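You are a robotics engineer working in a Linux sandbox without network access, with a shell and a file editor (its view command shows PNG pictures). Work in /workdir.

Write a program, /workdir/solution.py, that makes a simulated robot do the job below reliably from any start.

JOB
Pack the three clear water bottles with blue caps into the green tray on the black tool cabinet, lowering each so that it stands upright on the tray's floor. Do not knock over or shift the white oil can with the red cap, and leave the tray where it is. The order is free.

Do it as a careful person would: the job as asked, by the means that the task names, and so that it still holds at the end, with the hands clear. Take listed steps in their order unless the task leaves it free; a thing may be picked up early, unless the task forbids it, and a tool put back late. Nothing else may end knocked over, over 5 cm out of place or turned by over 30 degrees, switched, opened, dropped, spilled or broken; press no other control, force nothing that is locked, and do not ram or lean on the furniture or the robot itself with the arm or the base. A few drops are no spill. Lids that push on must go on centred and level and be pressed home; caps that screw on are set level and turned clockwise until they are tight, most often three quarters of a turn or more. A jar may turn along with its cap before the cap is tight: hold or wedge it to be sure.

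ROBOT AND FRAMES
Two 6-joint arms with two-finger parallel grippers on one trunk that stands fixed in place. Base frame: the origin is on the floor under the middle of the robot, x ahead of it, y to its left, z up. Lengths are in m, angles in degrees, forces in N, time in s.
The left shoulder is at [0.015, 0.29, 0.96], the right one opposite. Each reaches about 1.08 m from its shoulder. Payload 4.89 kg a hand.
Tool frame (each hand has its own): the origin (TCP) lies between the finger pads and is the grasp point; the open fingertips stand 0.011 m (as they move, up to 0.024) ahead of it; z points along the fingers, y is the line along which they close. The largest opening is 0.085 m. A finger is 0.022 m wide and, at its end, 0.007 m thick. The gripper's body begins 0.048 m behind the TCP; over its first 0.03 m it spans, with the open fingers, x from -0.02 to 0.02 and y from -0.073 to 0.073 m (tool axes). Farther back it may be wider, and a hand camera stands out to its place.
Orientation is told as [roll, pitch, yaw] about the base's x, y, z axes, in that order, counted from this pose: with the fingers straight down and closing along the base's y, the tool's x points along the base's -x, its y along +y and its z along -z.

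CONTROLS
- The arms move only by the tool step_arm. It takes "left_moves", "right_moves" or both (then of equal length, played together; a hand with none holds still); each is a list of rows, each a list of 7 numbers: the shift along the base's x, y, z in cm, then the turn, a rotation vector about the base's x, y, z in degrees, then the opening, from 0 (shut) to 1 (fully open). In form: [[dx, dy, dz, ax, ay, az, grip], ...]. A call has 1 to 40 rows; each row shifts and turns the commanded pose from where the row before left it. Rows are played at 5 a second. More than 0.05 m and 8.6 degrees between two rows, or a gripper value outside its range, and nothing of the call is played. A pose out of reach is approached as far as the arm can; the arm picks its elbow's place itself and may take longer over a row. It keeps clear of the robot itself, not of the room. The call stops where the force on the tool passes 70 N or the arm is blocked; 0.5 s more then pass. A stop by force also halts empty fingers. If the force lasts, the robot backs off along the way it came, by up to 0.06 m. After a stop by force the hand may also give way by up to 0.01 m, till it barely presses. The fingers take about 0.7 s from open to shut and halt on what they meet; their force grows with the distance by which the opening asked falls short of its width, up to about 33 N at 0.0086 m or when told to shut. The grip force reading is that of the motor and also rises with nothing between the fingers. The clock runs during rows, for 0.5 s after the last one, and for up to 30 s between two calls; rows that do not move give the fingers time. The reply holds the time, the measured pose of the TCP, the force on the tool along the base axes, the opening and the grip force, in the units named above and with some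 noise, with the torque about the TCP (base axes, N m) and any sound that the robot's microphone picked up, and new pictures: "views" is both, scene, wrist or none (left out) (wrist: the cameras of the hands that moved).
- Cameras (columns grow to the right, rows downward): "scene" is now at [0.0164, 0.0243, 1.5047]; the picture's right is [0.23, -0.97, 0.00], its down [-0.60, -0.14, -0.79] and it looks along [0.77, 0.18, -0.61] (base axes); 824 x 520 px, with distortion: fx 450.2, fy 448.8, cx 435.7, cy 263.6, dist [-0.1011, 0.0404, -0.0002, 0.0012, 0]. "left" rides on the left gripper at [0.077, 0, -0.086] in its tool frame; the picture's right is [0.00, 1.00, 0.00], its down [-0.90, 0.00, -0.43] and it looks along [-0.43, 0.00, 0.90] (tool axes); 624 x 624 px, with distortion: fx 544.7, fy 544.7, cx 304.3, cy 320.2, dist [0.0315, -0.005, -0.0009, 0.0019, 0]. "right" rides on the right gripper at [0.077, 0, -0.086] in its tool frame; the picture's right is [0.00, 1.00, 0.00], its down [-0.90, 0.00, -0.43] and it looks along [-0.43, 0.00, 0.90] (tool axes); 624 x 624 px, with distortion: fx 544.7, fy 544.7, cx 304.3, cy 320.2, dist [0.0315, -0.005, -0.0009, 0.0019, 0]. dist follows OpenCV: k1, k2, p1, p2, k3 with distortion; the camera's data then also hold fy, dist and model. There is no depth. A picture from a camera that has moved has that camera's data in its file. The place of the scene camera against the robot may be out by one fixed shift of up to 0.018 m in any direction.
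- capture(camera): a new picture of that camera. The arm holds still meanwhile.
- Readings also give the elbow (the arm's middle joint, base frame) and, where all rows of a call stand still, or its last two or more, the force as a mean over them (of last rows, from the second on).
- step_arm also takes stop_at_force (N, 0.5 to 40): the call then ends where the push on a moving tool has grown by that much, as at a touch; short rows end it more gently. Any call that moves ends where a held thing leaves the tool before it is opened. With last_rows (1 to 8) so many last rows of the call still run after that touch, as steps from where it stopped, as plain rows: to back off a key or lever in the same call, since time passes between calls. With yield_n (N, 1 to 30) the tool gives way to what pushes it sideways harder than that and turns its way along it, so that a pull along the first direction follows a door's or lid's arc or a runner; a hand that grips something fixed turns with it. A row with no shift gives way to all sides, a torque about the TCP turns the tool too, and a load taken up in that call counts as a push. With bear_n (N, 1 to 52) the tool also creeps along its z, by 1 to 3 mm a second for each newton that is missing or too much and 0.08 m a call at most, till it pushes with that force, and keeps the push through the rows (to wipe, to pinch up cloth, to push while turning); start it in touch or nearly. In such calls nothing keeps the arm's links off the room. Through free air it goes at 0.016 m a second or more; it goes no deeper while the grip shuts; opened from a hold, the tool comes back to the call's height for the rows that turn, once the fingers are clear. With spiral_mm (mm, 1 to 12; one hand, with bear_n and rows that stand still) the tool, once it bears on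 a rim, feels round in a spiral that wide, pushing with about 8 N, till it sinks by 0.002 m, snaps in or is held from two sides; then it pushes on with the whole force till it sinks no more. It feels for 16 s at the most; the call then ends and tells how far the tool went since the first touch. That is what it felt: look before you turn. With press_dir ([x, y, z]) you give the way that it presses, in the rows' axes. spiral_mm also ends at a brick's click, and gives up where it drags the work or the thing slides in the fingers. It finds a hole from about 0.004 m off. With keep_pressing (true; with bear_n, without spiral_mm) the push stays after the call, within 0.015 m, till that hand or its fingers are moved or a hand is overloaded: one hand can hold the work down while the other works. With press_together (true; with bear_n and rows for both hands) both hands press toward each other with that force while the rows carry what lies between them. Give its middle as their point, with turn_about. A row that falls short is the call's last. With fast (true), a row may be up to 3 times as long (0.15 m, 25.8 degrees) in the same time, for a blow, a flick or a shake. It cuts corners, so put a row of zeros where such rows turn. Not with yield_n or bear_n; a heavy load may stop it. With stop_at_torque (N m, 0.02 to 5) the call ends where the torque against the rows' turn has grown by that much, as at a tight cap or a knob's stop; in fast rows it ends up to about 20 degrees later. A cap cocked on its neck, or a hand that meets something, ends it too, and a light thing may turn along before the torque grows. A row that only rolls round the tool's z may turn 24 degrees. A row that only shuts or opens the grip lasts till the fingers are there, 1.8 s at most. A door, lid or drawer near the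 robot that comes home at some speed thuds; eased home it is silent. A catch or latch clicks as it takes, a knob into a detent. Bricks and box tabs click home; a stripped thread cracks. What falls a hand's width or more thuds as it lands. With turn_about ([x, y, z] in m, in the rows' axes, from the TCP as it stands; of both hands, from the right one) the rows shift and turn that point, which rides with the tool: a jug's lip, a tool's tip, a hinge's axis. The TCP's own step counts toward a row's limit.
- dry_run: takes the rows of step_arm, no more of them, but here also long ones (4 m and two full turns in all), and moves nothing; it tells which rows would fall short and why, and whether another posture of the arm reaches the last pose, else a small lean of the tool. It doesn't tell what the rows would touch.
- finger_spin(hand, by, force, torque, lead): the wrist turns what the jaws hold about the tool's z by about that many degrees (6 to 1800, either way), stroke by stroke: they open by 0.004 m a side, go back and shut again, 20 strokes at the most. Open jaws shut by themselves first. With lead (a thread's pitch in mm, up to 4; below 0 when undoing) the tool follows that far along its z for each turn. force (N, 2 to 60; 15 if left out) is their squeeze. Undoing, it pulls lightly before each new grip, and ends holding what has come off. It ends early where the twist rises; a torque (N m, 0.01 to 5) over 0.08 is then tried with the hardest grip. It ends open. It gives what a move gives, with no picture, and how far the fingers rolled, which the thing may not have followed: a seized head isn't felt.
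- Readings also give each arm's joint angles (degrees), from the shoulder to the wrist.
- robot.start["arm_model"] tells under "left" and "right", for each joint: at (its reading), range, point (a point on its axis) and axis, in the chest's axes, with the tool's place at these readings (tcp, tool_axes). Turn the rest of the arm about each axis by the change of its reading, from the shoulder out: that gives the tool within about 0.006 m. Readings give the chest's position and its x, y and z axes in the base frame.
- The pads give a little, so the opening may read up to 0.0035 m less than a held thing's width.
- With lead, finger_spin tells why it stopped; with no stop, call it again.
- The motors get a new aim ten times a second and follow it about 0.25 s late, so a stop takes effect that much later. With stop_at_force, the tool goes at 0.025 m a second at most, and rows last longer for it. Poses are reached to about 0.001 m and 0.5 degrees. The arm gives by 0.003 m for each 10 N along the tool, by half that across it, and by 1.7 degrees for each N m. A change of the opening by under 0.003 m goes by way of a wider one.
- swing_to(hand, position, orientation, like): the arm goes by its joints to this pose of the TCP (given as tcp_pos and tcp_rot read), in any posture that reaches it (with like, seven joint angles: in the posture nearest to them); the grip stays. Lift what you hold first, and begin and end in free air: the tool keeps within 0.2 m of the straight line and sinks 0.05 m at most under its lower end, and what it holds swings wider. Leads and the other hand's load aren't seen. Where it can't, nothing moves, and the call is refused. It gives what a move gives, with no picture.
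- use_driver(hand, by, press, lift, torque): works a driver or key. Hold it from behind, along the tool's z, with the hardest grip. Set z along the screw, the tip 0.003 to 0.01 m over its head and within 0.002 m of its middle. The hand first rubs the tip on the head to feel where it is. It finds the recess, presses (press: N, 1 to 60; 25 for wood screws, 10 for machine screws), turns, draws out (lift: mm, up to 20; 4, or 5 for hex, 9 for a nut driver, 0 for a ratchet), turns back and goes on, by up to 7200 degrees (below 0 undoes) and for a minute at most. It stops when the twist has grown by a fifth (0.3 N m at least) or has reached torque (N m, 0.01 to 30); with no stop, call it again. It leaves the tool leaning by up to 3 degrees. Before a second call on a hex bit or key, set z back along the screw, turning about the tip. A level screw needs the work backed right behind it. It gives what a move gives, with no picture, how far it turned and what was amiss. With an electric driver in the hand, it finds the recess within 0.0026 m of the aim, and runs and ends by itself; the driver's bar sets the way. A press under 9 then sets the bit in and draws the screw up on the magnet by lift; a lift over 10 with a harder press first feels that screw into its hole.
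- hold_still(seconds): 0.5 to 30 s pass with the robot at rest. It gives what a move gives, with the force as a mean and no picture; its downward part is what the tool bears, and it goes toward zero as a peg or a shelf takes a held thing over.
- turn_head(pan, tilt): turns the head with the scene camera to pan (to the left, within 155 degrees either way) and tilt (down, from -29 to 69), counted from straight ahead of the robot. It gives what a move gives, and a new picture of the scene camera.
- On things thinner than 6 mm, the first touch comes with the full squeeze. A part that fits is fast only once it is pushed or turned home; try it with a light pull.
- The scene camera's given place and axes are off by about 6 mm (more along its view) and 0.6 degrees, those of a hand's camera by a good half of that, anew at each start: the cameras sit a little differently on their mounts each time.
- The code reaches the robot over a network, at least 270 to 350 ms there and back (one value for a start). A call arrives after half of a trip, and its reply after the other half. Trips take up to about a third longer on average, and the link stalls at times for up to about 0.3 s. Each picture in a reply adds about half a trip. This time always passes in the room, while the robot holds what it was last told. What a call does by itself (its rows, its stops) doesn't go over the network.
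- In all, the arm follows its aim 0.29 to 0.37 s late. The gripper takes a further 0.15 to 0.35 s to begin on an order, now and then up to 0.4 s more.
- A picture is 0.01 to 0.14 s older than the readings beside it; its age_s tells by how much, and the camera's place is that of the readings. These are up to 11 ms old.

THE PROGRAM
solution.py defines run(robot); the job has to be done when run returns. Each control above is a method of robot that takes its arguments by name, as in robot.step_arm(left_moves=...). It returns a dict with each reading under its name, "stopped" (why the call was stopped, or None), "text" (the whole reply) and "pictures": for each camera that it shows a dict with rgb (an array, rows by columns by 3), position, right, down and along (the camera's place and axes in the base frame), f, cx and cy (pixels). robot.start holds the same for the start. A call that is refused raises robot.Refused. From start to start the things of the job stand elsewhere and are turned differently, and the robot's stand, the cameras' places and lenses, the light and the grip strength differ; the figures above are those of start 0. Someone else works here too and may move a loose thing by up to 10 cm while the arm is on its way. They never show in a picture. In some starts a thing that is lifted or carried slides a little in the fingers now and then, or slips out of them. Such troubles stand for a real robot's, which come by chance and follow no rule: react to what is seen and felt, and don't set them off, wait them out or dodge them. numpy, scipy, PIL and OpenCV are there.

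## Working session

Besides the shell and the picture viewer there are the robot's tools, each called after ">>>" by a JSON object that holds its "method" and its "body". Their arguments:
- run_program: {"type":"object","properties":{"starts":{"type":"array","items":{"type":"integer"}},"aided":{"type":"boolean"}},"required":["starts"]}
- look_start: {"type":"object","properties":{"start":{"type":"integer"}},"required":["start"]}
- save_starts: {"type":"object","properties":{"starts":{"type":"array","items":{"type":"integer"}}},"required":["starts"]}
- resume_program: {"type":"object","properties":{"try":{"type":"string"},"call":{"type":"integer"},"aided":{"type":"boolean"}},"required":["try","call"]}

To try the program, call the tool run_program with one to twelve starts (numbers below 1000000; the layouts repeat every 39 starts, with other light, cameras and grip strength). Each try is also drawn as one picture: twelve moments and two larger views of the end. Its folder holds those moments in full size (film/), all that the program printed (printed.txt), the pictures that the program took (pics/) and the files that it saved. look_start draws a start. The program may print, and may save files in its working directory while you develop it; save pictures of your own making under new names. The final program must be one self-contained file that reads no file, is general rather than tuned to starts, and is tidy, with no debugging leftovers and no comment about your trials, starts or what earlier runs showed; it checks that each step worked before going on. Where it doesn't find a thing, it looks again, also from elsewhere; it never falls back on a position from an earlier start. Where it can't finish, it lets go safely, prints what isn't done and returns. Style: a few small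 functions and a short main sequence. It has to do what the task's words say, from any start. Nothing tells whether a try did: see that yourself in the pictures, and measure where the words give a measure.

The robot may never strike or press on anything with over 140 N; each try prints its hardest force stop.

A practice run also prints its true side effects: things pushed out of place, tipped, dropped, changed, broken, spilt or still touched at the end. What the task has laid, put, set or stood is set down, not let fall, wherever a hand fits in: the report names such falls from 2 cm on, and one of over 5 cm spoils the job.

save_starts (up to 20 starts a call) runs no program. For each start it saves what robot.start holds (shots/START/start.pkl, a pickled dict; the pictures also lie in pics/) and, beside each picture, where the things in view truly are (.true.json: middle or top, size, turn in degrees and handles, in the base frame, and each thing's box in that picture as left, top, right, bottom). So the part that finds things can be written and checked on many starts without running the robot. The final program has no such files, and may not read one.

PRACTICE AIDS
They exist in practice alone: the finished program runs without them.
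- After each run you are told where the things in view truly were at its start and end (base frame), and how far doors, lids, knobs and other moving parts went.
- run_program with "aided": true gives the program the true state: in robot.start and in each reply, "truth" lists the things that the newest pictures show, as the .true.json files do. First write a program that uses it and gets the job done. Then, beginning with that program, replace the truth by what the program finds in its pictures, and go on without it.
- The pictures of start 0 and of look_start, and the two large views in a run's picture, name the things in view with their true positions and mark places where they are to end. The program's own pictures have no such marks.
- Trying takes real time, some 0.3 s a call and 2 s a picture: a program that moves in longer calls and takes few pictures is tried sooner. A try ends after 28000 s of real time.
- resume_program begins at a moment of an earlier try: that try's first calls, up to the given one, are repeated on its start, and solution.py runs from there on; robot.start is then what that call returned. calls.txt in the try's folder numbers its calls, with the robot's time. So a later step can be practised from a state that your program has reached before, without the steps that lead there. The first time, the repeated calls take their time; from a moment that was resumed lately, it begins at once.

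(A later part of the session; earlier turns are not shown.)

```bash
cd /workdir && cat build.sh && wc -l src/* && cat src/a_head.py src/f_plan.py
```

```text
cd /workdir; cat src/a_head.py src/b_vision.py src/c_find.py src/e_arm.py src/f_plan.py src/g_hand.py src/h_survey.py src/i_main.py > core_now.py
if [ "$1" = final ]; then cp core_now.py solution.py; else cat core_now.py dev_tail.py > solution.py; fi; python3 -c "import solution"
   31 src/a_head.py
  111 src/b_vision.py
   88 src/c_find.py
  153 src/e_arm.py
  156 src/f_plan.py
   86 src/g_hand.py
   83 src/h_survey.py
  110 src/i_main.py
  818 total
"""Pack the three water bottles into the green tray, beside the oil can.

Each round the robot surveys the cabinet, plans which hand takes which bottle to which place, and
carries that bottle by its cap. A pose of a hand is (x, y, z, pitch, heading): the fingers point
along the heading and down by the pitch, close along a level line, and the camera is on top.
"""
from collections import namedtuple
from contextlib import suppress
from functools import lru_cache
from itertools import combinations, product

import cv2
import numpy as np
from scipy.ndimage import map_coordinates
from scipy.optimize import minimize
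from scipy.sparse import csr_matrix
from scipy.sparse.csgraph import dijkstra
from scipy.spatial import cKDTree
from scipy.spatial.transform import Rotation

SIDE = {"left": 1, "right": -1}
TOP = 0.96                              # height of the cabinet's top
CABINET_HALF = np.array([0.337, 0.228])
TRAY_HALF = np.array([0.11, 0.08])
TRAY_WALL, TRAY_HEIGHT = 0.004, 0.045   # its floor is as thick as its wall
BOTTLE_RADIUS, BOTTLE_HEIGHT, CAP_RADIUS = 0.032, 0.216, 0.016
CAN_RADIUS, CAN_HEIGHT = 0.033, 0.18


class Trouble(Exception):
    """A step did not go as planned."""


# ---------------------------------------------------------------- planning

Move = namedtuple("Move", "hand take leave path scene")     # its scene lacks the bottle that is moved
PITCHES, HEADINGS = np.arange(10, 56, 5.0), np.arange(-150, 70, 5.0)
LIFT, OVER_RIM = 0.015, 0.059           # height of a carried bottle's foot: in the open, and over the tray's wall
STANDOFF = np.array([0.04, 0.065])      # the fingers come to a cap from this far back and up, and leave it so
RELAY_COST = 6.0


def in_tray(scene, xy):
    return off_box(xy, scene.tray, TRAY_HALF) < 0


def is_packed(scene, xy):
    return in_tray(scene, xy) and near_any(xy, scene.packed, 0.012)


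def ground(scene, xy):
    return TOP + TRAY_WALL * in_tray(scene, xy)


def opening_at(scene, xy):
    return NARROW if in_tray(scene, xy) else 1.0


def free_slots(scene):
    """Places in the tray for the loose bottles, as far from each other and from all else as can be."""
    packed = [bottle for bottle in scene.bottles if is_packed(scene, bottle)]
    fixed = turned(np.array([scene.can, *packed]) - scene.tray[:2], -scene.tray[2])
    bounds = TRAY_HALF - TRAY_WALL - BOTTLE_RADIUS

    def gaps(flat):
        slots = flat.reshape(-1, 2)
        pairs = np.array([a - b for a, b in [*combinations(slots, 2), *product(slots, fixed)]])
        return np.r_[np.linalg.norm(pairs, axis=1) - 2 * BOTTLE_RADIUS, (bounds - np.abs(slots)).ravel()]

    guesses = np.random.default_rng(0).uniform(-bounds, bounds, (30, len(scene.bottles) - len(packed), 2))
    best = min((minimize(lambda flat: np.logaddexp.reduce(-gaps(flat) / 0.002), guess.ravel()) for guess in guesses),
               key=lambda result: result.fun).x
    return turned(best.reshape(-1, 2), scene.tray[2]) + scene.tray[:2]


def raised(poses, rise):
    return poses + (0, 0, rise, 0, 0)


def drawn_back(poses, by=STANDOFF):
    """The poses shifted back along their heading by the first amount and up by the second."""
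    shifted = raised(poses, by[1])
    shifted[..., :2] -= turned(np.array([by[0], 0]), poses[..., 4])
    return shifted


def outward(hand, xy):
    """The heading at which the arm reaches xy most easily."""
    x, y = xy - shoulder(hand)[:2]
    return np.degrees(np.arctan2(y, x)) - 15 * SIDE[hand]


def holds(hand, xy, scene):
    """For each pitch the roomiest pose that holds a bottle standing at xy, and its cost."""
    angles = np.array(list(product(PITCHES, SIDE[hand] * HEADINGS)))
    poses = np.c_[np.tile(np.r_[xy, ground(scene, xy) + GRASP_HEIGHT], (len(angles), 1)), angles]
    room = np.min([clearance(hand, drawn_back(poses, share * STANDOFF), scene, opening_at(scene, xy)) for share in (0, 0.5, 1)]
                  + [clearance(hand, raised(poses, OVER_RIM), scene, SHUT_ON_CAP)], axis=0)
    costs = crowding(room) + ((angles[:, 0] - 35) / 60) ** 2 + ((angles[:, 1] - outward(hand, xy)) / 150) ** 2
    best = costs.reshape(len(PITCHES), -1).argmin(axis=1) + len(HEADINGS) * np.arange(len(PITCHES))
    return poses[best], costs[best]


def foot_way(scene, start, goal):
    """The cheapest track between two points for a bottle carried above the tray's wall, and its cost."""
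    points = np.vstack([start, goal, grid_places(scene.cabinet, CABINET_HALF, 0.007)[:, :2]])
    toll = 1 + crowding(foot_room(np.c_[points, np.full(len(points), TOP + 0.1)], scene))
    pairs = cKDTree(points).query_pairs(0.016, output_type="ndarray").T
    lengths = np.linalg.norm(points[pairs[0]] - points[pairs[1]], axis=1) + 1e-6
    graph = csr_matrix((lengths * toll[pairs].mean(axis=0), pairs), shape=(len(points),) * 2)
    costs, onward = dijkstra(graph, directed=False, indices=1, return_predecessors=True)
    track = [0]
    while track[-1] != 1:
        track.append(onward[track[-1]])
    return points[track], 2 * costs[0]


def carrying_path(hand, take, leave, scene):
    """A low path for the held bottle, from just above the pose take to just above the pose leave."""
    def room_at(poses):
        return np.minimum(clearance(hand, poses, scene, SHUT_ON_CAP), foot_room(poses[:, :3] - (0, 0, GRASP_HEIGHT), scene))

    track, _ = foot_way(scene, take[:2], leave[:2])
    draft = np.linspace(take, leave, 8)
    draft[:, :2] = track[np.linspace(0, len(track) - 1, 8).round().astype(int)]
    by_tray = off_box(draft[:, :2], scene.tray, TRAY_HALF) < BOTTLE_RADIUS + np.r_[0.03, np.full(6, 0.06), 0.03]
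    draft[:, 2] = TOP + GRASP_HEIGHT + np.where(by_tray, OVER_RIM, LIFT)
    if room_at(draft[-1:])[0] < LEAST_ROOM:
        raise Trouble("the place is taken")
    path = route(draft, room_at, np.array([0.02, 0.02, 0.015, 0, 20]), TOP + GRASP_HEIGHT + LIFT, 40)
    return path


def best_holds(hand, scene, start, goal):
    """The cost of the roomiest poses that take a bottle at start and leave it at goal, and these poses."""
    (takes, take_costs), (leaves, leave_costs) = holds(hand, start, scene), holds(hand, goal, scene)
    pitch = (take_costs + leave_costs).argmin()
    return take_costs[pitch] + leave_costs[pitch], takes[pitch], leaves[pitch]


def relays(scene, start, slot):
    """Hands and free spots on the cabinet by way of which a bottle can get to its slot, the best first."""
    spots = grid_places(scene.cabinet, CABINET_HALF - 0.07, 0.075)[:, :2]
    options = []
    for spot in spots[foot_room(np.c_[spots, np.full(len(spots), TOP)], scene) > 0.025]:
        onward = min(best_holds(hand, scene, spot, slot)[0] for hand in SIDE) + foot_way(scene, spot, slot)[1]
        options += [(best_holds(hand, scene, start, spot)[0] + foot_way(scene, start, spot)[1] + onward, hand, spot)
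                    for hand in SIDE]
    return [option[1:] for option in sorted(options, key=lambda option: option[0])[:3]]


def first_steps(scene, places):
    """Ways to begin filling the slots, by the cost of the whole job: (cost, bottle, slot, hand or None for a relay)."""
    def among(others):
        return scene._replace(bottles=[places[k] for k in others])

    @lru_cache(None)
    def hold_costs(place, others):
        return np.array([holds(hand, places[place], among(others))[1] for hand in SIDE])

    @lru_cache(None)
    def steps(taken):
        options = []
        for bottle, slot in product(taken, range(len(scene.bottles), len(places))):
            if slot not in taken and not is_packed(scene, places[bottle]):
                others = taken - {bottle}
                take, leave = hold_costs(bottle, others), hold_costs(slot, others)
                rest = 0.98 * min((option[0] for option in steps(others | {slot})), default=0)
                rest += foot_way(among(others), places[bottle], places[slot])[1]
                options += [(rest + cost.min(), bottle, slot, hand) for hand, cost in zip(SIDE, take + leave)]
                options.append((rest + take.min() + leave.min() + RELAY_COST, bottle, slot, None))
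        return sorted(options, key=lambda option: option[0])

    return steps(frozenset(range(len(scene.bottles))))


def next_move(scene):
    """The best first step that the arm has room for all the way."""
    places = [*scene.bottles, *free_slots(scene)]
    for _, bottle, slot, direct in first_steps(scene, places):
        rest = scene._replace(bottles=scene.bottles[:bottle] + scene.bottles[bottle + 1:])
        for hand, goal in [(direct, places[slot])] if direct else relays(rest, places[bottle], places[slot]):
            cost, take, leave = best_holds(hand, rest, places[bottle], goal)
            with suppress(Trouble):
                if cost < crowding(LEAST_ROOM):
                    return Move(hand, take, leave, carrying_path(hand, take, leave, rest), rest)
    raise Trouble("no hand has room to move a bottle")
```

```bash
cd /workdir && cat src/g_hand.py src/h_survey.py src/i_main.py
```

```text
# ---------------------------------------------------------------- moving the hands

class Hand:
    """One arm with its gripper and camera; it keeps track of the pose that was last commanded."""

    def __init__(self, robot, name):
        self.robot, self.name, self.reading, self.opening = robot, name, robot.start, 1.0
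        self.pose = np.array([0, 0, 0, 90, -180.0 * SIDE[name]])
        self.resync()
        picture = robot.start["pictures"][name]
        self.camera_offset = self.position + self.axes @ CAMERA_PLACE - picture["position"]
        self.camera_shifts = [finger_shift(picture)]

    def resync(self):
        """Take the measured pose as the commanded one, as is needed after a stop."""
        self.position, self.axes = tool_pose(self.reading, self.name)
        heading = np.degrees(np.arctan2(self.axes[0, 1], -self.axes[1, 1]))
        pitch = np.degrees(np.arctan2(-self.axes[2, 2], self.axes[2, 0]))
        self.pose = np.r_[self.position, pitch, self.pose[4] + (heading - self.pose[4] + 180) % 360 - 180]

    def play(self, poses, **options):
        """Go through the poses, one to a row; returns why the motion stopped early, if it did."""
        for first in range(0, len(poses), 40):
            rows = []
            for self.pose in np.array(poses[first:first + 40]):
                axes = tool_axes(self.pose)
                turn = Rotation.from_matrix(axes @ self.axes.T).as_rotvec(degrees=True)
                rows.append([*(100 * (self.pose[:3] - self.position)).tolist(), *turn.tolist(), self.opening])
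                self.position, self.axes = self.pose[:3], axes
            try:
                self.reading = self.robot.step_arm(**{self.name + "_moves": rows}, **options)
            except self.robot.Refused as refusal:
                self.resync()
                raise Trouble(refusal) from refusal
            if self.reading["stopped"]:
                self.resync()
                return self.reading["stopped"]
        return None

    def follow(self, path, top_step=0.045, room=np.inf, **options):
        """Follow a dense path: gently at both ends, and slowly where there is little room."""
        length = np.r_[0, np.cumsum(np.linalg.norm(np.diff(path, axis=0) * WEIGHTS * (1, 1, 1, 1.5, 1.5), axis=1))]
        limit = np.clip(0.7 * room * np.ones(len(path)), 0.006, top_step)
        limit[[0, -1]] = 0.005
        step = np.sqrt(limit ** 2 + 0.25 * top_step * np.abs(length - length[:, None])).min(axis=1)
        rows = np.r_[0, np.cumsum(np.diff(length) / step[1:])]
        times = np.r_[np.linspace(0, rows[-1], int(rows[-1]) + 2)[1:], rows[-1], rows[-1]]
        stopped = self.play(np.array([np.interp(times, rows, column) for column in path.T]).T, **options)
        if stopped or np.linalg.norm(self.read("tcp_pos") - self.position) > 0.006:
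            self.resync()
            raise Trouble(f"the {self.name} hand {stopped or 'fell short of its goal'}")

    def straight(self, *poses, top_step=0.02):
        self.follow(along([self.pose, *poses], 0.004), top_step)

    def travel(self, goal, scene):
        """Take the empty hand to the goal by a free path."""
        def room_at(poses):
            return clearance(self.name, poses, scene, self.opening)

        if np.linalg.norm((goal - self.pose) * WEIGHTS) > 0.002:
            path = route(np.linspace(self.pose, goal, 5), room_at, np.array([0.1, 0.1, 0.12, 12, 20]))
            self.follow(path, room=room_at(path))

    def grip(self, opening):
        if opening != self.opening:
            self.opening = opening
            self.play([self.pose] * 5)

    def read(self, what):
        return self.reading[f"{self.name}_{what}"]

    def on_cap(self):
        return 0.026 < self.read("width") < 0.036

    def load(self):
        """The downward force on the tool, as a mean over the still rows that ended the last move."""
        return -self.read("mean force")[2]

    def view(self):
        picture = self.robot.capture(camera=self.name)["pictures"][self.name]
        if self.opening == 1 and len(self.camera_shifts) < 5:
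            self.camera_shifts.append(finger_shift(picture))
        return View({**picture, "position": picture["position"] + self.camera_offset}, np.median(self.camera_shifts, axis=0))


# ---------------------------------------------------------------- looking around

class Head:
    """The scene camera; it is good for a rough picture, and better once matched to what the hands saw."""

    def __init__(self, robot):
        self.robot, self.shift = robot, np.zeros(3)

    def view(self):
        return View(self.robot.capture(camera="scene")["pictures"]["scene"], self.shift)

    def seek_tray(self):
        for pan in (None, 0, -45, 45, -90, 90):
            if pan is not None:
                self.robot.turn_head(pan=pan, tilt=35)
            view = self.view()
            tray, share = find_tray(view, np.array([0.7, 0, 0]), (0.6, 0.9))
            if share > 0.15:
                return view, tray
        raise Trouble("the tray is not in sight")

    def calibrate(self, view, scene):
        things = [(TRAY, np.insert(scene.tray, 2, 0)), (CAN_CAP, np.r_[scene.can, 0, 0])]
        things += [(CAP, np.r_[bottle, ground(scene, bottle) - TOP, 0]) for bottle in scene.bottles]

        def score(shifts, coarseness):
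            moves = np.c_[shifts @ view.axes, np.zeros(len(shifts))]
            return sum(view.match(shape, place - moves, max(0.002, 0.01 * coarseness)) for shape, place in things)

        shift, _ = climb(score, np.zeros(3), (0.04, 0.04, 0.04), steps=11)
        self.shift, view.position = self.shift + shift, view.position + shift @ view.axes


class Crew:
    """The head and both hands. Only one hand at a time leaves its parking place."""

    def __init__(self, robot):
        self.head, self.hands, self.rough = Head(robot), {name: Hand(robot, name) for name in SIDE}, None

    def park(self, but=None):
        for hand in self.hands.values():
            if self.rough is None:
                hand.straight(raised(hand.pose, 0.08), PARK[hand.name], top_step=0.045)
            elif hand is not but:
                hand.travel(PARK[hand.name], self.rough)

    def look_at(self, target, aside):
        """A view of the target from above, by the hand that has it easiest; aside turns the line of sight."""
        options = []
        for name, hand in self.hands.items():
            headings = SIDE[name] * HEADINGS
            poses = np.c_[target - turned(np.array([0.22, 0]), headings), np.tile([TOP + 0.34, 33], (len(headings), 1)), headings]
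            costs = (crowding(clearance(name, poses, self.rough) - 0.02) + np.linalg.norm(target - shoulder(name)[:2])
                     + ((headings - outward(name, target) - aside) / 60) ** 2)
            options.append((costs.min(), hand, poses[costs.argmin()]))
        _, hand, pose = min(options, key=lambda option: option[0])
        self.park(but=hand)
        hand.grip(1.0)
        hand.travel(pose, self.rough)
        return hand.view()

    def survey(self, aside):
        """Where everything stands: roughly by the head's camera, then exactly by the hands'."""
        self.park()
        overview, tray = self.head.seek_tray()
        self.rough = Scene(find_cabinet(overview, tray))
        view = self.look_at(tray[:2], aside)
        tray, share = find_tray(view, tray, (0.2, 0.2))
        cans = find_caps(view, CAN_CAP, self.rough, 0.5)
        if share < 0.35 or not cans:
            raise Trouble("the tray and the can do not show clearly")
        scene = Scene(self.rough.cabinet, tray, cans[0], [])
        hints = [*find_caps(overview, CAP, scene, 0.3), *grid_places(scene.cabinet, (0.2, 0.1), 0.2)[:, :2]]
        while True:
            scene.bottles.extend(cap for cap in find_caps(view, CAP, scene) if not near_any(cap, scene.bottles, 0.04))
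            hints = [hint for hint in hints if not near_any(hint, scene.bottles, 0.06)]
            if len(scene.bottles) >= 3 or not hints:
                break
            view = self.look_at(hints.pop(0), aside)
        self.head.calibrate(overview, scene)
        return scene._replace(cabinet=find_cabinet(overview, tray))


# ---------------------------------------------------------------- the job

def check_unmoved(views, scene, own_cap):
    """Make sure that every cap in the views is in line with one of the scene or with the hand's own."""
    for view, (shape, places) in product(views, [(CAP, scene.bottles), (CAN_CAP, [scene.can])]):
        height = (shape.low + shape.high) / 2
        known = np.array([own_cap, *[(*place, height) for place in places]]) - view.position
        for cap in find_caps(view, shape, scene):
            sight = np.r_[cap, height] - view.position
            if np.linalg.norm(np.cross(known, sight), axis=1).min() > 0.015 * np.linalg.norm(sight):
                raise Trouble("something has been moved")


def aim(hand, take, scene):
    """The pose take, corrected to where the hand's camera now sees the cap."""
    view = hand.view()
    check_unmoved([view], scene, take[:3])
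    place, share = fit(view, CAP, np.r_[take[:2], ground(scene, take[:2]) - TOP, 0], (0.01, 0.01, 0, 0))
    if share < 0.5:
        raise Trouble("the bottle is not where it was")
    return np.r_[place[:2], take[2:]]


def grasp(head, hand, move):
    scene, take = move.scene, move.take
    hand.grip(opening_at(scene, take[:2]))
    hand.travel(drawn_back(take), scene._replace(bottles=[*scene.bottles, take[:2]]))
    check_unmoved([head.view()], scene, take[:3])
    take = aim(hand, take, scene)
    hand.straight(take, top_step=0.01)
    hand.straight(aim(hand, take, scene))
    hand.grip(0)
    if not hand.on_cap():
        raise Trouble("the fingers missed the cap")


def carry(head, hand, move):
    """Lift the bottle and take it along its path in stages; returns how far it has slid in the fingers."""
    seat, slid = find_held_cap(hand.view(), hand.pose), np.zeros(2)
    hand.straight(move.path[0])
    for stage in np.array_split(move.path, 1 + len(move.path) // 25) + [None]:
        view = hand.view()
        shift = (find_held_cap(view, hand.pose) - seat) * (1, -1)
        if not hand.on_cap():
            raise Trouble("the bottle has slipped out")
        check_unmoved([view, head.view()], move.scene, hand.pose[:3])
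        if np.linalg.norm(shift - slid) > 0.005:
            hand.straight(drawn_back(hand.pose, shift - slid))
            slid = shift
        if stage is not None:
            hand.follow(np.vstack([hand.pose, drawn_back(stage, slid)]), 0.01, stop_at_force=2.5)
    return slid


def set_down(hand, pose):
    """Lower the held bottle until it stands; the pose tells where that is to be expected."""
    rows = np.linspace(hand.pose, raised(pose, -0.008), 2 + int(abs(hand.pose[2] - pose[2] + 0.008) / 0.002))[1:]
    if not hand.play(rows, stop_at_force=2.5) or not hand.on_cap():
        raise Trouble("the bottle found no ground")
    if hand.pose[2] > pose[2] + 0.02:
        raise Trouble("the bottle met something on its way down")


def put_back(hand, move):
    """Take the held bottle back the way it came and stand it where it was."""
    reached = np.linalg.norm(move.path[:, :2] - hand.pose[:2], axis=1).argmin()
    way = raised(move.path[reached::-1], 0.012)
    hand.straight(np.r_[hand.pose[:2], way[0, 2:]])
    hand.follow(np.vstack([hand.pose, way]), 0.01, stop_at_force=2.5)
    set_down(hand, move.take)


def transfer(crew, move):
    hand = crew.hands[move.hand]
    crew.park(but=hand)
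    try:
        grasp(crew.head, hand, move)
        set_down(hand, drawn_back(move.leave, carry(crew.head, hand, move)))
    except Trouble:
        if hand.on_cap():
            put_back(hand, move)
        raise
    finally:
        if hand.opening == 0:
            hand.grip(NARROW)
        hand.straight(drawn_back(hand.pose), top_step=0.01)


def run(robot):
    crew, packed, troubles, done = Crew(robot), [], 0, 0
    while troubles < 8 and len(packed) < 10:
        try:
            scene = crew.survey(aside=(0, 35, -35)[troubles % 3])._replace(packed=packed)
            done = sum(is_packed(scene, bottle) for bottle in scene.bottles)
            if done == 3:
                break
            if done == len(scene.bottles):
                raise Trouble("a bottle is nowhere to be seen standing")
            move = next_move(scene)
            transfer(crew, move)
            packed.append(move.leave[:2])
        except Trouble as trouble:
            print(f"Looking again: {trouble}.")
            troubles += 1
    with suppress(Trouble):
        crew.park()
    if done < 3:
        print(f"Not done: only {done} of the three bottles were seen standing in the tray.")
```

```bash
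cd /workdir && cat src/b_vision.py src/c_find.py src/e_arm.py
```

```text
# ---------------------------------------------------------------- fitting outlines to pictures

Shape = namedtuple("Shape", "points normals low high colour")


def turned(xy, degrees):
    c, s = np.cos(np.radians(degrees)), np.sin(np.radians(degrees))
    return np.stack([c * xy[..., 0] - s * xy[..., 1], s * xy[..., 0] + c * xy[..., 1]], -1)


def cylinder(radius, low, high, colour):
    normals = turned(np.array([1.0, 0.0]), np.arange(0, 360, 10))
    return Shape(radius * normals, normals, low, high, colour)


def box(half, low, high, colour):
    normals = np.repeat([[1.0, 0], [0, 1], [-1, 0], [0, -1]], 30, axis=0)
    along = np.tile(np.linspace(-0.85, 0.85, 30), 4)[:, None] * turned(normals, 90)
    return Shape((normals + along) * half, normals, low, high, colour)


CAP = cylinder(0.0155, TOP + 0.196, TOP + 0.215, "blue")
CAN_CAP = cylinder(0.032, TOP + 0.135, TOP + 0.176, "red")
TRAY = box(TRAY_HALF, TOP + 0.004, TOP + TRAY_HEIGHT, "green")
CABINET = box(CABINET_HALF, TOP - 0.02, TOP + 0.01, "black")


class View:
    """A picture with its camera, whose place is corrected by a shift along the camera's axes."""

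    def __init__(self, picture, shift=(0, 0, 0)):
        self.lens = picture
        self.axes = np.array([picture["right"], picture["down"], picture["along"]], float)
        self.position = np.asarray(picture["position"], float) + np.asarray(shift) @ self.axes
        rgb = cv2.GaussianBlur(np.asarray(picture["rgb"], np.float32), (0, 0), 0.8)
        self.maps = {"grey": np.log(rgb.mean(axis=2) + 10)}
        for channel, (name, least) in enumerate([("red", 0.35), ("green", 0.12), ("blue", 0.15)]):
            lead = rgb[..., channel] - np.delete(rgb, channel, axis=2).max(axis=2)
            self.maps[name] = np.clip((lead / (rgb[..., channel] + 12) - least) / 0.18, 0, 1)

    def pixels(self, points):
        local = (points - self.position) @ self.axes.T
        x, y = (np.clip(local[..., k] / np.maximum(local[..., 2], 1e-3), -1.5, 1.5) for k in (0, 1))
        k1, k2, p1, p2, k3 = self.lens.get("dist", np.zeros(5))
        r2 = x * x + y * y
        scale = 1 + r2 * (k1 + r2 * (k2 + r2 * k3))
        u = x * scale + 2 * p1 * x * y + p2 * (r2 + 2 * x * x)
        v = y * scale + 2 * p2 * x * y + p1 * (r2 + 2 * y * y)
        return u * self.lens["f"] + self.lens["cx"], v * self.lens.get("fy", self.lens["f"]) + self.lens["cy"]

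    def sample(self, colour, points):
        """How much of that colour the picture has at these points; NaN outside the picture."""
        u, v = self.pixels(points)
        return map_coordinates(self.maps[colour], [v, u], order=1, cval=np.nan)

    def match(self, shape, places, band):
        """Share of the shape's outline that shows, for each place (x, y, rise, turn)."""
        normals = turned(shape.normals, places[:, None, 3])
        sight = self.position[:2] - turned(shape.points, places[:, None, 3]) - places[:, None, :2]
        facing = (normals * sight).sum(-1)
        lean = np.clip(0.5 - 2.5 * facing / np.linalg.norm(sight, axis=-1), 0, 1)
        sight = np.dstack([sight, self.position[2] - places[:, None, 2] - shape.low - (shape.high - shape.low) * lean])
        outward = np.dstack([normals * sight[..., 2:], -facing])
        width = np.maximum(band, 1.5 * np.linalg.norm(sight, axis=-1) / self.lens["f"])
        outward *= (width / np.linalg.norm(outward, axis=-1))[..., None]
        edge = self.position - sight
        return np.nan_to_num(self.sample(shape.colour, edge - outward) - self.sample(shape.colour, edge + outward)).mean(1)


def climb(score, start, span, rounds=6, steps=5):
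    """Coarse-to-fine grid search; score(candidates, coarseness) is to be made large."""
    best = np.array(start, float)
    for level in range(rounds):
        grid = [np.linspace(-s, s, steps if s else 1) * 0.5 ** level for s in span]
        candidates = best + np.array(list(product(*grid)))
        values = score(candidates, 0.5 ** level)
        best = candidates[values.argmax()]
    return best, values.max()


def fit(view, shape, start, span):
    """The place (x, y, rise, turn) near start at which the shape suits the view best, and how well."""
    return climb(lambda places, coarseness: view.match(shape, places, max(0.002, span[0] * coarseness / 2)), start, span)


CAMERA_PLACE = np.array([0.077, 0, -0.086])                                  # in the tool's axes
CAMERA_AXES = np.array([[0, 1, 0], [-0.9028, 0, -0.43], [-0.43, 0, 0.9028]])


def finger_shift(picture):
    """How far a hand's camera is from its given place, going by where it sees the open fingers."""
    pad, face, back = 0.0426, 0.0438, 0.05
    edges = np.array([[(0.011, face, -0.024), (0.011, face, 0.007)], [(0.011, back, 0.007), (0.011, back, -0.024)],
                      [(0.011, back, -0.0258), (0.011, face, -0.0258)], [(0.011, face, 0.0088), (0.011, back, 0.0088)],
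                      [(0.006, pad, 0.0115), (-0.006, pad, 0.0115)], [(-0.011, pad, 0.006), (-0.011, pad, -0.014)]])
    edges = np.vstack([edges, edges[:, ::-1] * (1, -1, 1)])
    view = View(picture)
    points = (np.linspace(edges[:, 0], edges[:, 1], 10, axis=1) - CAMERA_PLACE) @ CAMERA_AXES.T @ view.axes + view.position
    across = np.cross(points[:, -1:] - points[:, :1], points - view.position)
    across /= np.linalg.norm(across, axis=-1, keepdims=True)

    def score(shifts, coarseness):
        seen, band = points - (shifts @ view.axes)[:, None, None], max(0.0003, 0.0006 * coarseness)
        step = np.nan_to_num(view.sample("grey", seen + band * across) - view.sample("grey", seen - band * across))
        step = np.where(np.tile([True, False, True, False, False, False], 2)[:, None], -step, np.abs(step))
        return np.clip(step, -0.1, 0.25).mean(axis=(1, 2))

    coarse, _ = climb(score, np.zeros(3), [0.012] * 3, rounds=1, steps=25)
    return climb(score, coarse, [0.001] * 3, rounds=4)[0]


# ---------------------------------------------------------------- finding things

SURE = 0.7          # share of a cap's outline that must show; patches on the labels stay well below it


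def grid_places(centre, half, step, turns=(0,)):
    """Places (x, y, rise, turn) on a grid over a rectangle at (x, y, turn)."""
    axes = [np.arange(-h, h + 1e-9, step) for h in half]
    xy = turned(np.array(list(product(*axes))), centre[2]) + centre[:2]
    return np.vstack([np.c_[xy, np.zeros(len(xy)), np.full(len(xy), turn)] for turn in turns])


def coloured(view, shape, places):
    """Those places at which the picture has the shape's colour."""
    return places[np.nan_to_num(view.sample(shape.colour, places[:, :3] + (0, 0, (shape.low + shape.high) / 2))) > 0.3]


def in_chunks(score, places):
    return np.concatenate([score(chunk) for chunk in np.array_split(places, 1 + len(places) // 1000)])


def find_tray(view, area, half):
    """The tray's (x, y, turn) within an area, or None; and the share of its outline that shows."""
    green = coloured(view, TRAY, grid_places(area, half, 0.01))
    if len(green) < 40:
        return None, 0
    places = grid_places(np.r_[np.median(green[:, :2], axis=0), 0], (0.07, 0.07), 0.01, range(0, 180, 6))
    start = places[in_chunks(lambda chunk: view.match(TRAY, chunk, 0.012), places).argmax()]
    place, share = fit(view, TRAY, start, (0.012, 0.012, 0, 6))
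    return place[[0, 1, 3]], share


def find_cabinet(view, tray):
    """The (x, y, turn) of the black top that the tray stands on; its y axis points at the wall."""
    shade = np.nanpercentile(view.sample("grey", grid_places(tray, (0.2, 0.2), 0.005)[:, :3] + (0, 0, TOP)), 20)
    view.maps["black"] = np.clip((shade + 0.55 - view.maps["grey"]) / 0.3, 0, 1)
    face = grid_places(np.zeros(3), CABINET_HALF - 0.015, 0.04)[:, :2]

    def score(places, coarseness=1):
        points = turned(face, places[:, None, 3]) + places[:, None, :2]
        black = view.sample("black", np.dstack([points, np.full(points.shape[:2], TOP)]))
        holds_tray = (np.abs(turned(tray[:2] - places[:, :2], -places[:, 3])) < CABINET_HALF - 0.06).all(axis=1)
        return view.match(CABINET, places, max(0.004, 0.015 * coarseness)) + np.nan_to_num(black).mean(axis=1) + holds_tray

    places = grid_places(np.r_[tray[:2], 0], (0.3, 0.3), 0.025, range(0, 180, 6))
    place, _ = climb(score, places[in_chunks(score, places).argmax()], (0.03, 0.03, 0, 5))
    if turned(place[:2], -place[3])[1] < 0:
        place[3] -= 180
    far_edges = CABINET._replace(points=CABINET.points[:60], normals=CABINET.normals[:60])
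    return fit(view, far_edges, place, (0.012, 0.012, 0, 1.5))[0][[0, 1, 3]]


def find_caps(view, shape, scene, least=SURE):
    """The (x, y) of each cap of that shape on the cabinet that shows well enough, the clearest first."""
    places, caps = coloured(view, shape, grid_places(scene.cabinet, CABINET_HALF + 0.02, 0.004)), []
    scores = in_chunks(lambda chunk: view.match(shape, chunk, 0.005), places)
    while len(places) and scores.max() > least - 0.1:
        start = places[scores.argmax()]
        if shape is CAP and scene.tray is not None:
            start[2] = ground(scene, start[:2]) - TOP
        place, share = fit(view, shape, start, (0.005, 0.005, 0, 0))
        caps += [place[:2]] * int(share > least)
        scores[np.linalg.norm(places[:, :2] - start[:2], axis=1) < 0.04] = -1
    return caps


def find_held_cap(view, pose):
    """How far the cap in the fingers is ahead of the tool point and above it, going by its far rim."""
    far = CAP.normals[:, 0] > 0.1
    rim = CAP._replace(points=CAP.points[far], normals=CAP.normals[far], low=CAP.high)
    sight = pose[:3] - view.position
    directions = np.vstack([view.axes[:2], sight / np.linalg.norm(sight)])

    def score(shifts, coarseness):
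        places = pose[[0, 1, 2, 4]] - (0, 0, TOP + GRASP_HEIGHT, 0) + np.c_[shifts @ directions, np.zeros(len(shifts))]
        return view.match(rim, places, max(0.0003, 0.003 * coarseness))

    shift, share = climb(score, np.zeros(3), (0.012, 0.012, 0.03), steps=11)
    if share < 0.4:
        raise Trouble("the cap does not show between the fingers")
    shift = shift @ directions
    return np.array([turned(shift[:2], -pose[4])[0], shift[2]])


def near_any(xy, places, distance):
    return any(np.linalg.norm(xy - place) < distance for place in places)


# ---------------------------------------------------------------- the arm and its clearance

# A rough scene has only the cabinet. packed lists the places where the robot has set a bottle down.
Scene = namedtuple("Scene", "cabinet tray can bottles packed", defaults=(None, None, (), ()))
UPPER_ARM, FOREARM, WRIST_LINK, HAND_LENGTH = 0.425, 0.392, 0.1, 0.242
TOOL_ASIDE, FOREARM_ASIDE, UPPER_ARM_ASIDE = 0.134, 0.007, 0.138
GRASP_HEIGHT = 0.206                    # of the tool point above a bottle's foot
SHUT_ON_CAP, NARROW = 0.38, 0.65        # openings that hold the cap and that just clear it


def tool_pose(reading, hand):
    """The measured tool point and the tool's axes (as columns)."""
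    turn = Rotation.from_euler("xyz", reading[hand + "_tcp_rot"], degrees=True).as_matrix()
    return np.array(reading[hand + "_tcp_pos"], float), turn @ np.diag([-1.0, 1.0, -1.0])


def tool_axes(poses):
    pitch, heading = np.radians(poses[..., 3]), np.radians(poses[..., 4])
    x = np.stack([np.sin(pitch) * np.cos(heading), np.sin(pitch) * np.sin(heading), np.cos(pitch)], -1)
    z = np.stack([np.cos(pitch) * np.cos(heading), np.cos(pitch) * np.sin(heading), -np.sin(pitch)], -1)
    return np.stack([x, np.cross(z, x), z], -1)


def shoulder(hand):
    return np.array([0.06, 0.42 * SIDE[hand], 0.96])


def hand_spheres(opening):
    """Spheres (x, y, z, radius) round the gripper and its camera, in the tool's axes."""
    pad = 0.0425 * opening
    half = np.array([[0, pad + 0.007, 0.006, 0.012], [0, pad + 0.008, -0.012, 0.013],
                     [0, pad + 0.015, -0.034, 0.017], [0, 0.03 + pad / 2, -0.06, 0.023],
                     [0, 0.035, -0.085, 0.024], [-0.046, 0.008, -0.097, 0.02], [-0.046, 0.008, -0.114, 0.02]])
    middle = [[0, 0, -0.072, 0.027], [0, 0, -0.115, 0.042], [0, 0, -0.155, 0.044], [0, 0, -0.2, 0.046],
              [0, 0, -0.24, 0.05], [0, 0, -0.275, 0.052], [0.077, 0, -0.09, 0.035]]
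    return np.vstack([half, half * (1, -1, 1, 1), middle])


def arm_shape(hand, poses, opening):
    """Sphere centres and radii of the whole arm, and the room left to its reach and joint limits."""
    side, axes = SIDE[hand], tool_axes(poses)
    wrist = poses[:, :3] - HAND_LENGTH * axes[..., 2] - shoulder(hand)
    span = np.hypot(wrist[:, 0], wrist[:, 1])
    swing = np.arctan2(wrist[:, 1], wrist[:, 0]) + side * np.arcsin(np.minimum(TOOL_ASIDE / span, 1))
    ahead = np.c_[np.cos(swing), np.sin(swing), 0 * swing]
    inward = side * np.c_[np.sin(swing), -np.cos(swing), 0 * swing]
    link = side * np.cross(inward, axes[..., 2])
    link /= np.linalg.norm(link, axis=1, keepdims=True)
    knuckle = wrist - WRIST_LINK * link
    out, up = (knuckle * ahead).sum(1), knuckle[:, 2]
    reach = np.hypot(out, up)
    lean = np.arctan2(out, up) - np.arccos(np.clip(
        (reach ** 2 + UPPER_ARM ** 2 - FOREARM ** 2) / (2 * reach * UPPER_ARM), -1, 1))
    elbow = UPPER_ARM * (np.sin(lean)[:, None] * ahead + np.cos(lean)[:, None] * (0, 0, 1))
    near, far = elbow + FOREARM_ASIDE * inward, knuckle - (TOOL_ASIDE - FOREARM_ASIDE) * inward
    arm = [(knuckle + 0.03 * link, 0.05), (knuckle - 0.02 * link, 0.052), ((knuckle + far) / 2, 0.05),
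           (far - 0.02 * inward, 0.055), (elbow + UPPER_ARM_ASIDE * inward, 0.08)]
    arm += [(near + (far - near) * k / 8, 0.066 - 0.002 * k) for k in range(8)]
    spheres = hand_spheres(opening)
    centres = np.concatenate([poses[:, None, :3] + spheres[:, :3] @ axes.transpose(0, 2, 1),
                              np.stack([centre for centre, _ in arm], 1) + shoulder(hand)], 1)
    roll = np.degrees(-side * np.arctan2((axes[..., 1] * link).sum(1), -(axes[..., 0] * link).sum(1)))
    room = np.min([2 * (UPPER_ARM + FOREARM - 0.002 - reach), reach - 0.2, span - TOOL_ASIDE - 0.02,
                   0.004 * (175 - (roll + 90) % 360 + 90),
                   0.3 * (0.92 - np.abs((axes[..., 2] * inward).sum(1)))], axis=0)
    return centres, np.r_[spheres[:, 3], [radius for _, radius in arm]], room


def outside(sideways, upward):
    """Signed distance to a solid, from the signed distances to two of its bounds."""
    return np.hypot(np.maximum(sideways, 0), np.maximum(upward, 0)) + np.minimum(np.maximum(sideways, upward), 0)


def off_box(xy, place, half):
    local = np.abs(turned(xy - place[:2], -place[2])) - half
    return outside(local[..., 0], local[..., 1])


def off_things(points, scene, girth=0.0):
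    """Distance from points (or from level discs of that girth) to the tray, the can and the bottles."""
    xy, z = points[..., :2], points[..., 2] - TOP
    if scene.tray is None:
        return outside(off_box(xy, scene.cabinet, CABINET_HALF), z - BOTTLE_HEIGHT - 0.01)
    gaps = [outside(off_box(xy, scene.tray, TRAY_HALF) - girth, z - TRAY_HEIGHT),
            outside(np.linalg.norm(xy - scene.can, axis=-1) - girth - CAN_RADIUS, z - CAN_HEIGHT)]
    for bottle in scene.bottles:
        apart = np.linalg.norm(xy - bottle, axis=-1) - girth
        gaps += [outside(apart - BOTTLE_RADIUS, z - 0.16), outside(apart - CAP_RADIUS, z - BOTTLE_HEIGHT - TRAY_WALL)]
    return np.min(gaps, axis=0)


def foot_room(feet, scene):
    """The room round a carried bottle's foot, which is to stay above the cabinet."""
    return np.minimum(off_things(feet, scene, BOTTLE_RADIUS), -off_box(feet[:, :2], scene.cabinet, CABINET_HALF))


def clearance(hand, poses, scene, opening=1.0):
    """The least room that the arm has at each pose."""
    centres, radii, room = arm_shape(hand, poses, opening)
    local = turned(centres[..., :2] - scene.cabinet[:2], -scene.cabinet[2])
    wall = CABINET_HALF[1] + 0.02 - local[..., 1]
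    bench = outside(outside(CABINET_HALF[0] + 0.08 - local[..., 0], -0.05 - local[..., 1]), centres[..., 2] - TOP - 0.27)
    trunk = np.linalg.norm(centres[..., :2], axis=-1) - 0.12
    other_arm = np.linalg.norm(centres - PARK[hand][:3] * (1, -1, 1), axis=-1) - 0.12
    gaps = np.min([off_things(centres, scene), centres[..., 2] - TOP - 0.012, wall, bench, trunk, other_arm], axis=0)
    return np.minimum(room, (gaps - radii).min(axis=1))


# ---------------------------------------------------------------- paths

PARK = {hand: np.array([0.44, 0.40 * side, 1.47, 50, -8 * side]) for hand, side in SIDE.items()}
WEIGHTS = np.array([1, 1, 1, 0.004, 0.004])     # metres of travel that a unit of each coordinate counts as
LEAST_ROOM = 0.004


def crowding(room):
    """A cost that grows as the room shrinks, and steeply once there is too little."""
    return (0.02 / np.clip(room, LEAST_ROOM, 0.06)) ** 2 + 3000 * np.maximum(LEAST_ROOM - room, 0)


def along(corners, step):
    """Poses on the straight lines through the corners, at most a step apart."""
    legs = [np.linspace(a, b, 2 + int(np.linalg.norm((b - a) * WEIGHTS) / step))[1:]
            for a, b in zip(corners, corners[1:])]
    return np.vstack([corners[0], *legs])


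def route(draft, room_at, spread, lowest=0.0, lift_cost=0.0):
    """A short and roomy path, bred from a draft by shifting its inner corners at random."""
    random = np.random.default_rng(0)
    least = min(LEAST_ROOM, room_at(draft[[0, -1]]).min() - 0.001)

    def cost(paths):
        poses = np.linspace(paths[:, :-1], paths[:, 1:], 8, axis=2)
        each = 1 + crowding(room_at(poses.reshape(-1, 5))).reshape(poses.shape[:3]) + lift_cost * (poses[..., 2] - lowest)
        return (each.mean(2) * (0.01 + np.linalg.norm(np.diff(paths, axis=1) * WEIGHTS, axis=2))).sum(1)

    for boldness in (0.5, 1, 2):
        paths, costs = draft[None], cost(draft[None])
        for generation in range(16):
            young = paths[random.integers(len(paths), size=50)]
            shifts = random.normal(size=young.shape) * random.integers(2, size=young.shape) + random.normal(size=(50, 1, 5))
            young[:, 1:-1] += shifts[:, 1:-1] * spread * boldness * 0.88 ** generation * random.random((50, 1, 5)) ** 2
            young[:, 1:-1, 2] = np.maximum(young[:, 1:-1, 2], lowest)
            paths, costs = np.vstack([paths, young]), np.r_[costs, cost(young)]
            fittest = np.argsort(costs)[:5]
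            paths, costs = paths[fittest], costs[fittest]
        path = along(paths[0], 0.004)
        if room_at(path).min() >= least:
            return path
    raise Trouble("there is no free path")
```

```bash
cd /workdir && cat dev_tail.py t_p.py t_m.py ana2.py show.py; ls; ls runs | head -50
```

```text
# ---- development wrapper
import pickle, time, traceback
LOG = []
_survey, _next = Crew.survey, next_move
def _s(self, *a, **k):
    r = _survey(self, *a, **k); LOG.append(("note", "scene", tuple(r), None)); return r
def next_move(*a, **k):
    r = _next(*a, **k); LOG.append(("note", "move", (r.hand, r.take, r.leave, tuple(r.scene)), r.path)); return r
Crew.survey = _s
class Spy:
    def __init__(self, robot): self._r = robot; self.start = robot.start; self.Refused = robot.Refused
    def __getattr__(self, name):
        def call(**kw):
            r = getattr(self._r, name)(**kw)
            keep = {k: v for k, v in r.items() if k != "pictures"}
            keep["pictures"] = {c: {k: v for k, v in p.items() if k != "rgb"} for c, p in (r.get("pictures") or {}).items()}
            keep["stack"] = [f.name for f in traceback.extract_stack()[-6:-1]]
            LOG.append(("call", name, kw, keep))
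            return r
        return call
_run = run
def run(robot):
    t0 = time.time()
    try:
        _run(Spy(robot))
    except Exception:
        print(traceback.format_exc()[-600:])
    finally:
        pickle.dump(LOG, open("log.pkl", "wb"))
_held, _fc = find_held_cap, find_caps
def find_held_cap(*a):
    r = _held(*a); LOG.append(("note", "held", (r * 1000).round(1), None)); return r
from load import *
import sys
exec(''.join(open('src/'+f).read() for f in('a_head.py','b_vision.py','c_find.py','e_arm.py','f_plan.py')))
Ls=pickle.load(open('layouts.pkl','rb'))
from show import log
for d in glob.glob('runs/007_*'):
    s=int(d.split('start')[1]); cab=[l[2] for l in log(d) if l[0]=='note'][0][0].copy(); cab[:2]+=turned(np.array([0,.008]),cab[2]); Ls[s]=(cab,)+Ls[s][1:]
for s in [int(a) for a in sys.argv[1:]] or range(39):
    cab,tray,B=Ls[s]; scene=Scene(cab,tray,tray[:2]+turned(np.array([-.06,-.03]),tray[2]),list(B))
    t0=time.time(); txt=''
    try:
      for r in range(6):
        if all(in_tray(scene,b) for b in scene.bottles): break
        m=next_move(scene); L=np.linalg.norm(np.diff(m.path[:,:2],axis=0),axis=1); hi=L[m.path[1:,2]>1.166+.05].sum()
        txt+='| %s%s p%d h%4d %4d L%.2f hi%.2f z%.3f r%2.0f '%(m.hand[0],' ' if in_tray(scene,m.leave[:2]) else 'R',m.take[3],m.take[4],m.leave[4],L.sum(),hi,m.path[:,2].max()-1.166,1000*m.room.min())
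        scene=m.scene._replace(bottles=[*m.scene.bottles,m.leave[:2]])
    except Trouble as e: txt+=str(e)
    print('%2d'%s,txt,'%.0fs'%(time.time()-t0),flush=True)
from show import *
import os
exec(open('core_now.py').read())
Ls=pickle.load(open('layouts.pkl','rb'))
for d in sorted(glob.glob('runs/'+sys.argv[1]),key=lambda d:(d.split('_')[0],int(d.split('start')[1]))):
    s=int(d.split('start')[1]); cab,tray,B=Ls[s%39]; can=tray[:2]+turned(np.array([-.06,-.03]),tray[2]); o=[]
    for l in log(d):
        if l[0]=='note' and l[1]=='scene':
            sc=Scene(*l[2])
            o.append('T%.0f/%.1f c%.0f b%s'%(1000*np.linalg.norm(sc.tray[:2]-tray[:2]),(sc.tray[2]-tray[2]+90)%180-90,1000*np.linalg.norm(sc.can-can),','.join('%.0f'%(1000*np.linalg.norm(B-b,axis=1).min()) for b in sc.bottles if not in_tray(sc,b))))
    print(s,' | '.join(o))
from show import *
from dev import loadpic
import os
exec(open('core_now.py').read())
def pics(d):
    return [f for f in sorted(glob.glob(d+'/pics/*.png')) if not os.path.basename(f).startswith('000')]
if __name__=='__main__':
  for d in sorted(glob.glob('runs/'+sys.argv[1]),key=lambda d:(d.split('_')[0],int(d.split('start')[1]))):
    P=iter(pics(d)); out=[]; n=0; last={}
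    for kind,name,kw,r in log(d):
        if kind=='note': continue
        n+=1
        f=[next(P) for _ in r['pictures']]
        if name=='step_arm':
            h='left' if 'left_moves' in kw else 'right'; last=r
            if r['stopped'] and 'set_down' not in r['stack']: out.append('STOP%d:%s'%(n,r['stopped'][:60]))
            if 'set_down' in r['stack'] and r['stopped']: out.append('z%.3f |'%r[h+'_tcp_pos'][2])
        elif name=='capture' and last and last[h+'_width']<.04 and kw['camera']==h:
            v=View(loadpic(f[0])); p,ax=tool_pose(last,h); tcp=v.position-ax@CAMERA_PLACE
            pl,sh=fit(v,CAP,np.r_[tcp[:2],tcp[2]-1.166,0],(.008,.008,.012,0)); dd=(pl[:3]+(0,0,1.166)-tcp)*1000
            y=ax[:,1]; fw=np.cross((0,0,1),y); tq=np.array(last[h+'_wrist_torque'])
            out.append('(%.0f,%.0f,%.0f %.0f t%.0f)'%(dd@fw,dd@y,dd[2],sh*10,tq@y*100))
    print(os.path.basename(d)[9:],' '.join(out))
import pickle,sys,numpy as np,glob
np.set_printoptions(suppress=True,linewidth=200,precision=3)
def log(d): return pickle.load(open(d+'/log.pkl','rb'))
if __name__=='__main__':
    d=glob.glob('runs/'+sys.argv[1])[0]; n=0; a=int(sys.argv[2]) if len(sys.argv)>2 else 0; b=int(sys.argv[3]) if len(sys.argv)>3 else 9999
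    for kind,name,kw,r in log(d):
        if kind=='note':
            if a<=n<=b: print('   NOTE',name,str(kw).replace('array','').replace('  ',' ')[:260])
            continue
        n+=1
        if not a<=n<=b: continue
        st='>'.join(r['stack'][-4:])
        if name=='step_arm':
            h='left' if 'left_moves' in kw else 'right'
            print(n,'%.0f'%r['time'],h[0],len(kw[h+'_moves']),st,np.array(r[h+'_tcp_pos']),'w%.4f'%r[h+'_width'],r.get(h+'_mean force'),r[h+'_wrist_torque'],r['stopped'] or '')
        else: print(n,name,kw,st)
ana.py
ana2.py
build.sh
core.py
core_now.py
dev.py
dev_tail.py
exp1.py
exp2.py
exp3.py
layouts.pkl
load.py
mont.py
pics
runs
sh.pkl
shots
show.py
solution.py
src
start0
t_a.py
t_c.py
t_d.py
t_e.py
t_f.py
t_f2.py
t_g.py
t_h.py
t_j.py
t_k.py
t_l.py
t_m.py
t_o.py
t_p.py
t_r.py
t_s.py
t_w.py
v
003_start0
004_start1
004_start6
005_start12
005_start16
005_start22
005_start29
005_start3
005_start33
005_start36
005_start38
005_start7
005_start8
006_start0
007_start1
007_start11
007_start14
007_start17
007_start18
007_start2
007_start3
007_start34
007_start4
007_start5
007_start6
007_start7
008_start1
008_start20
008_start7
009_start41
009_start47
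009_start48
009_start49
009_start51
009_start52
009_start55
009_start58
009_start61
009_start65
009_start72
009_start74
010_start10032
010_start1021
010_start11036
010_start12037
010_start2023
010_start3024
010_start4025
010_start5027
010_start6028
```

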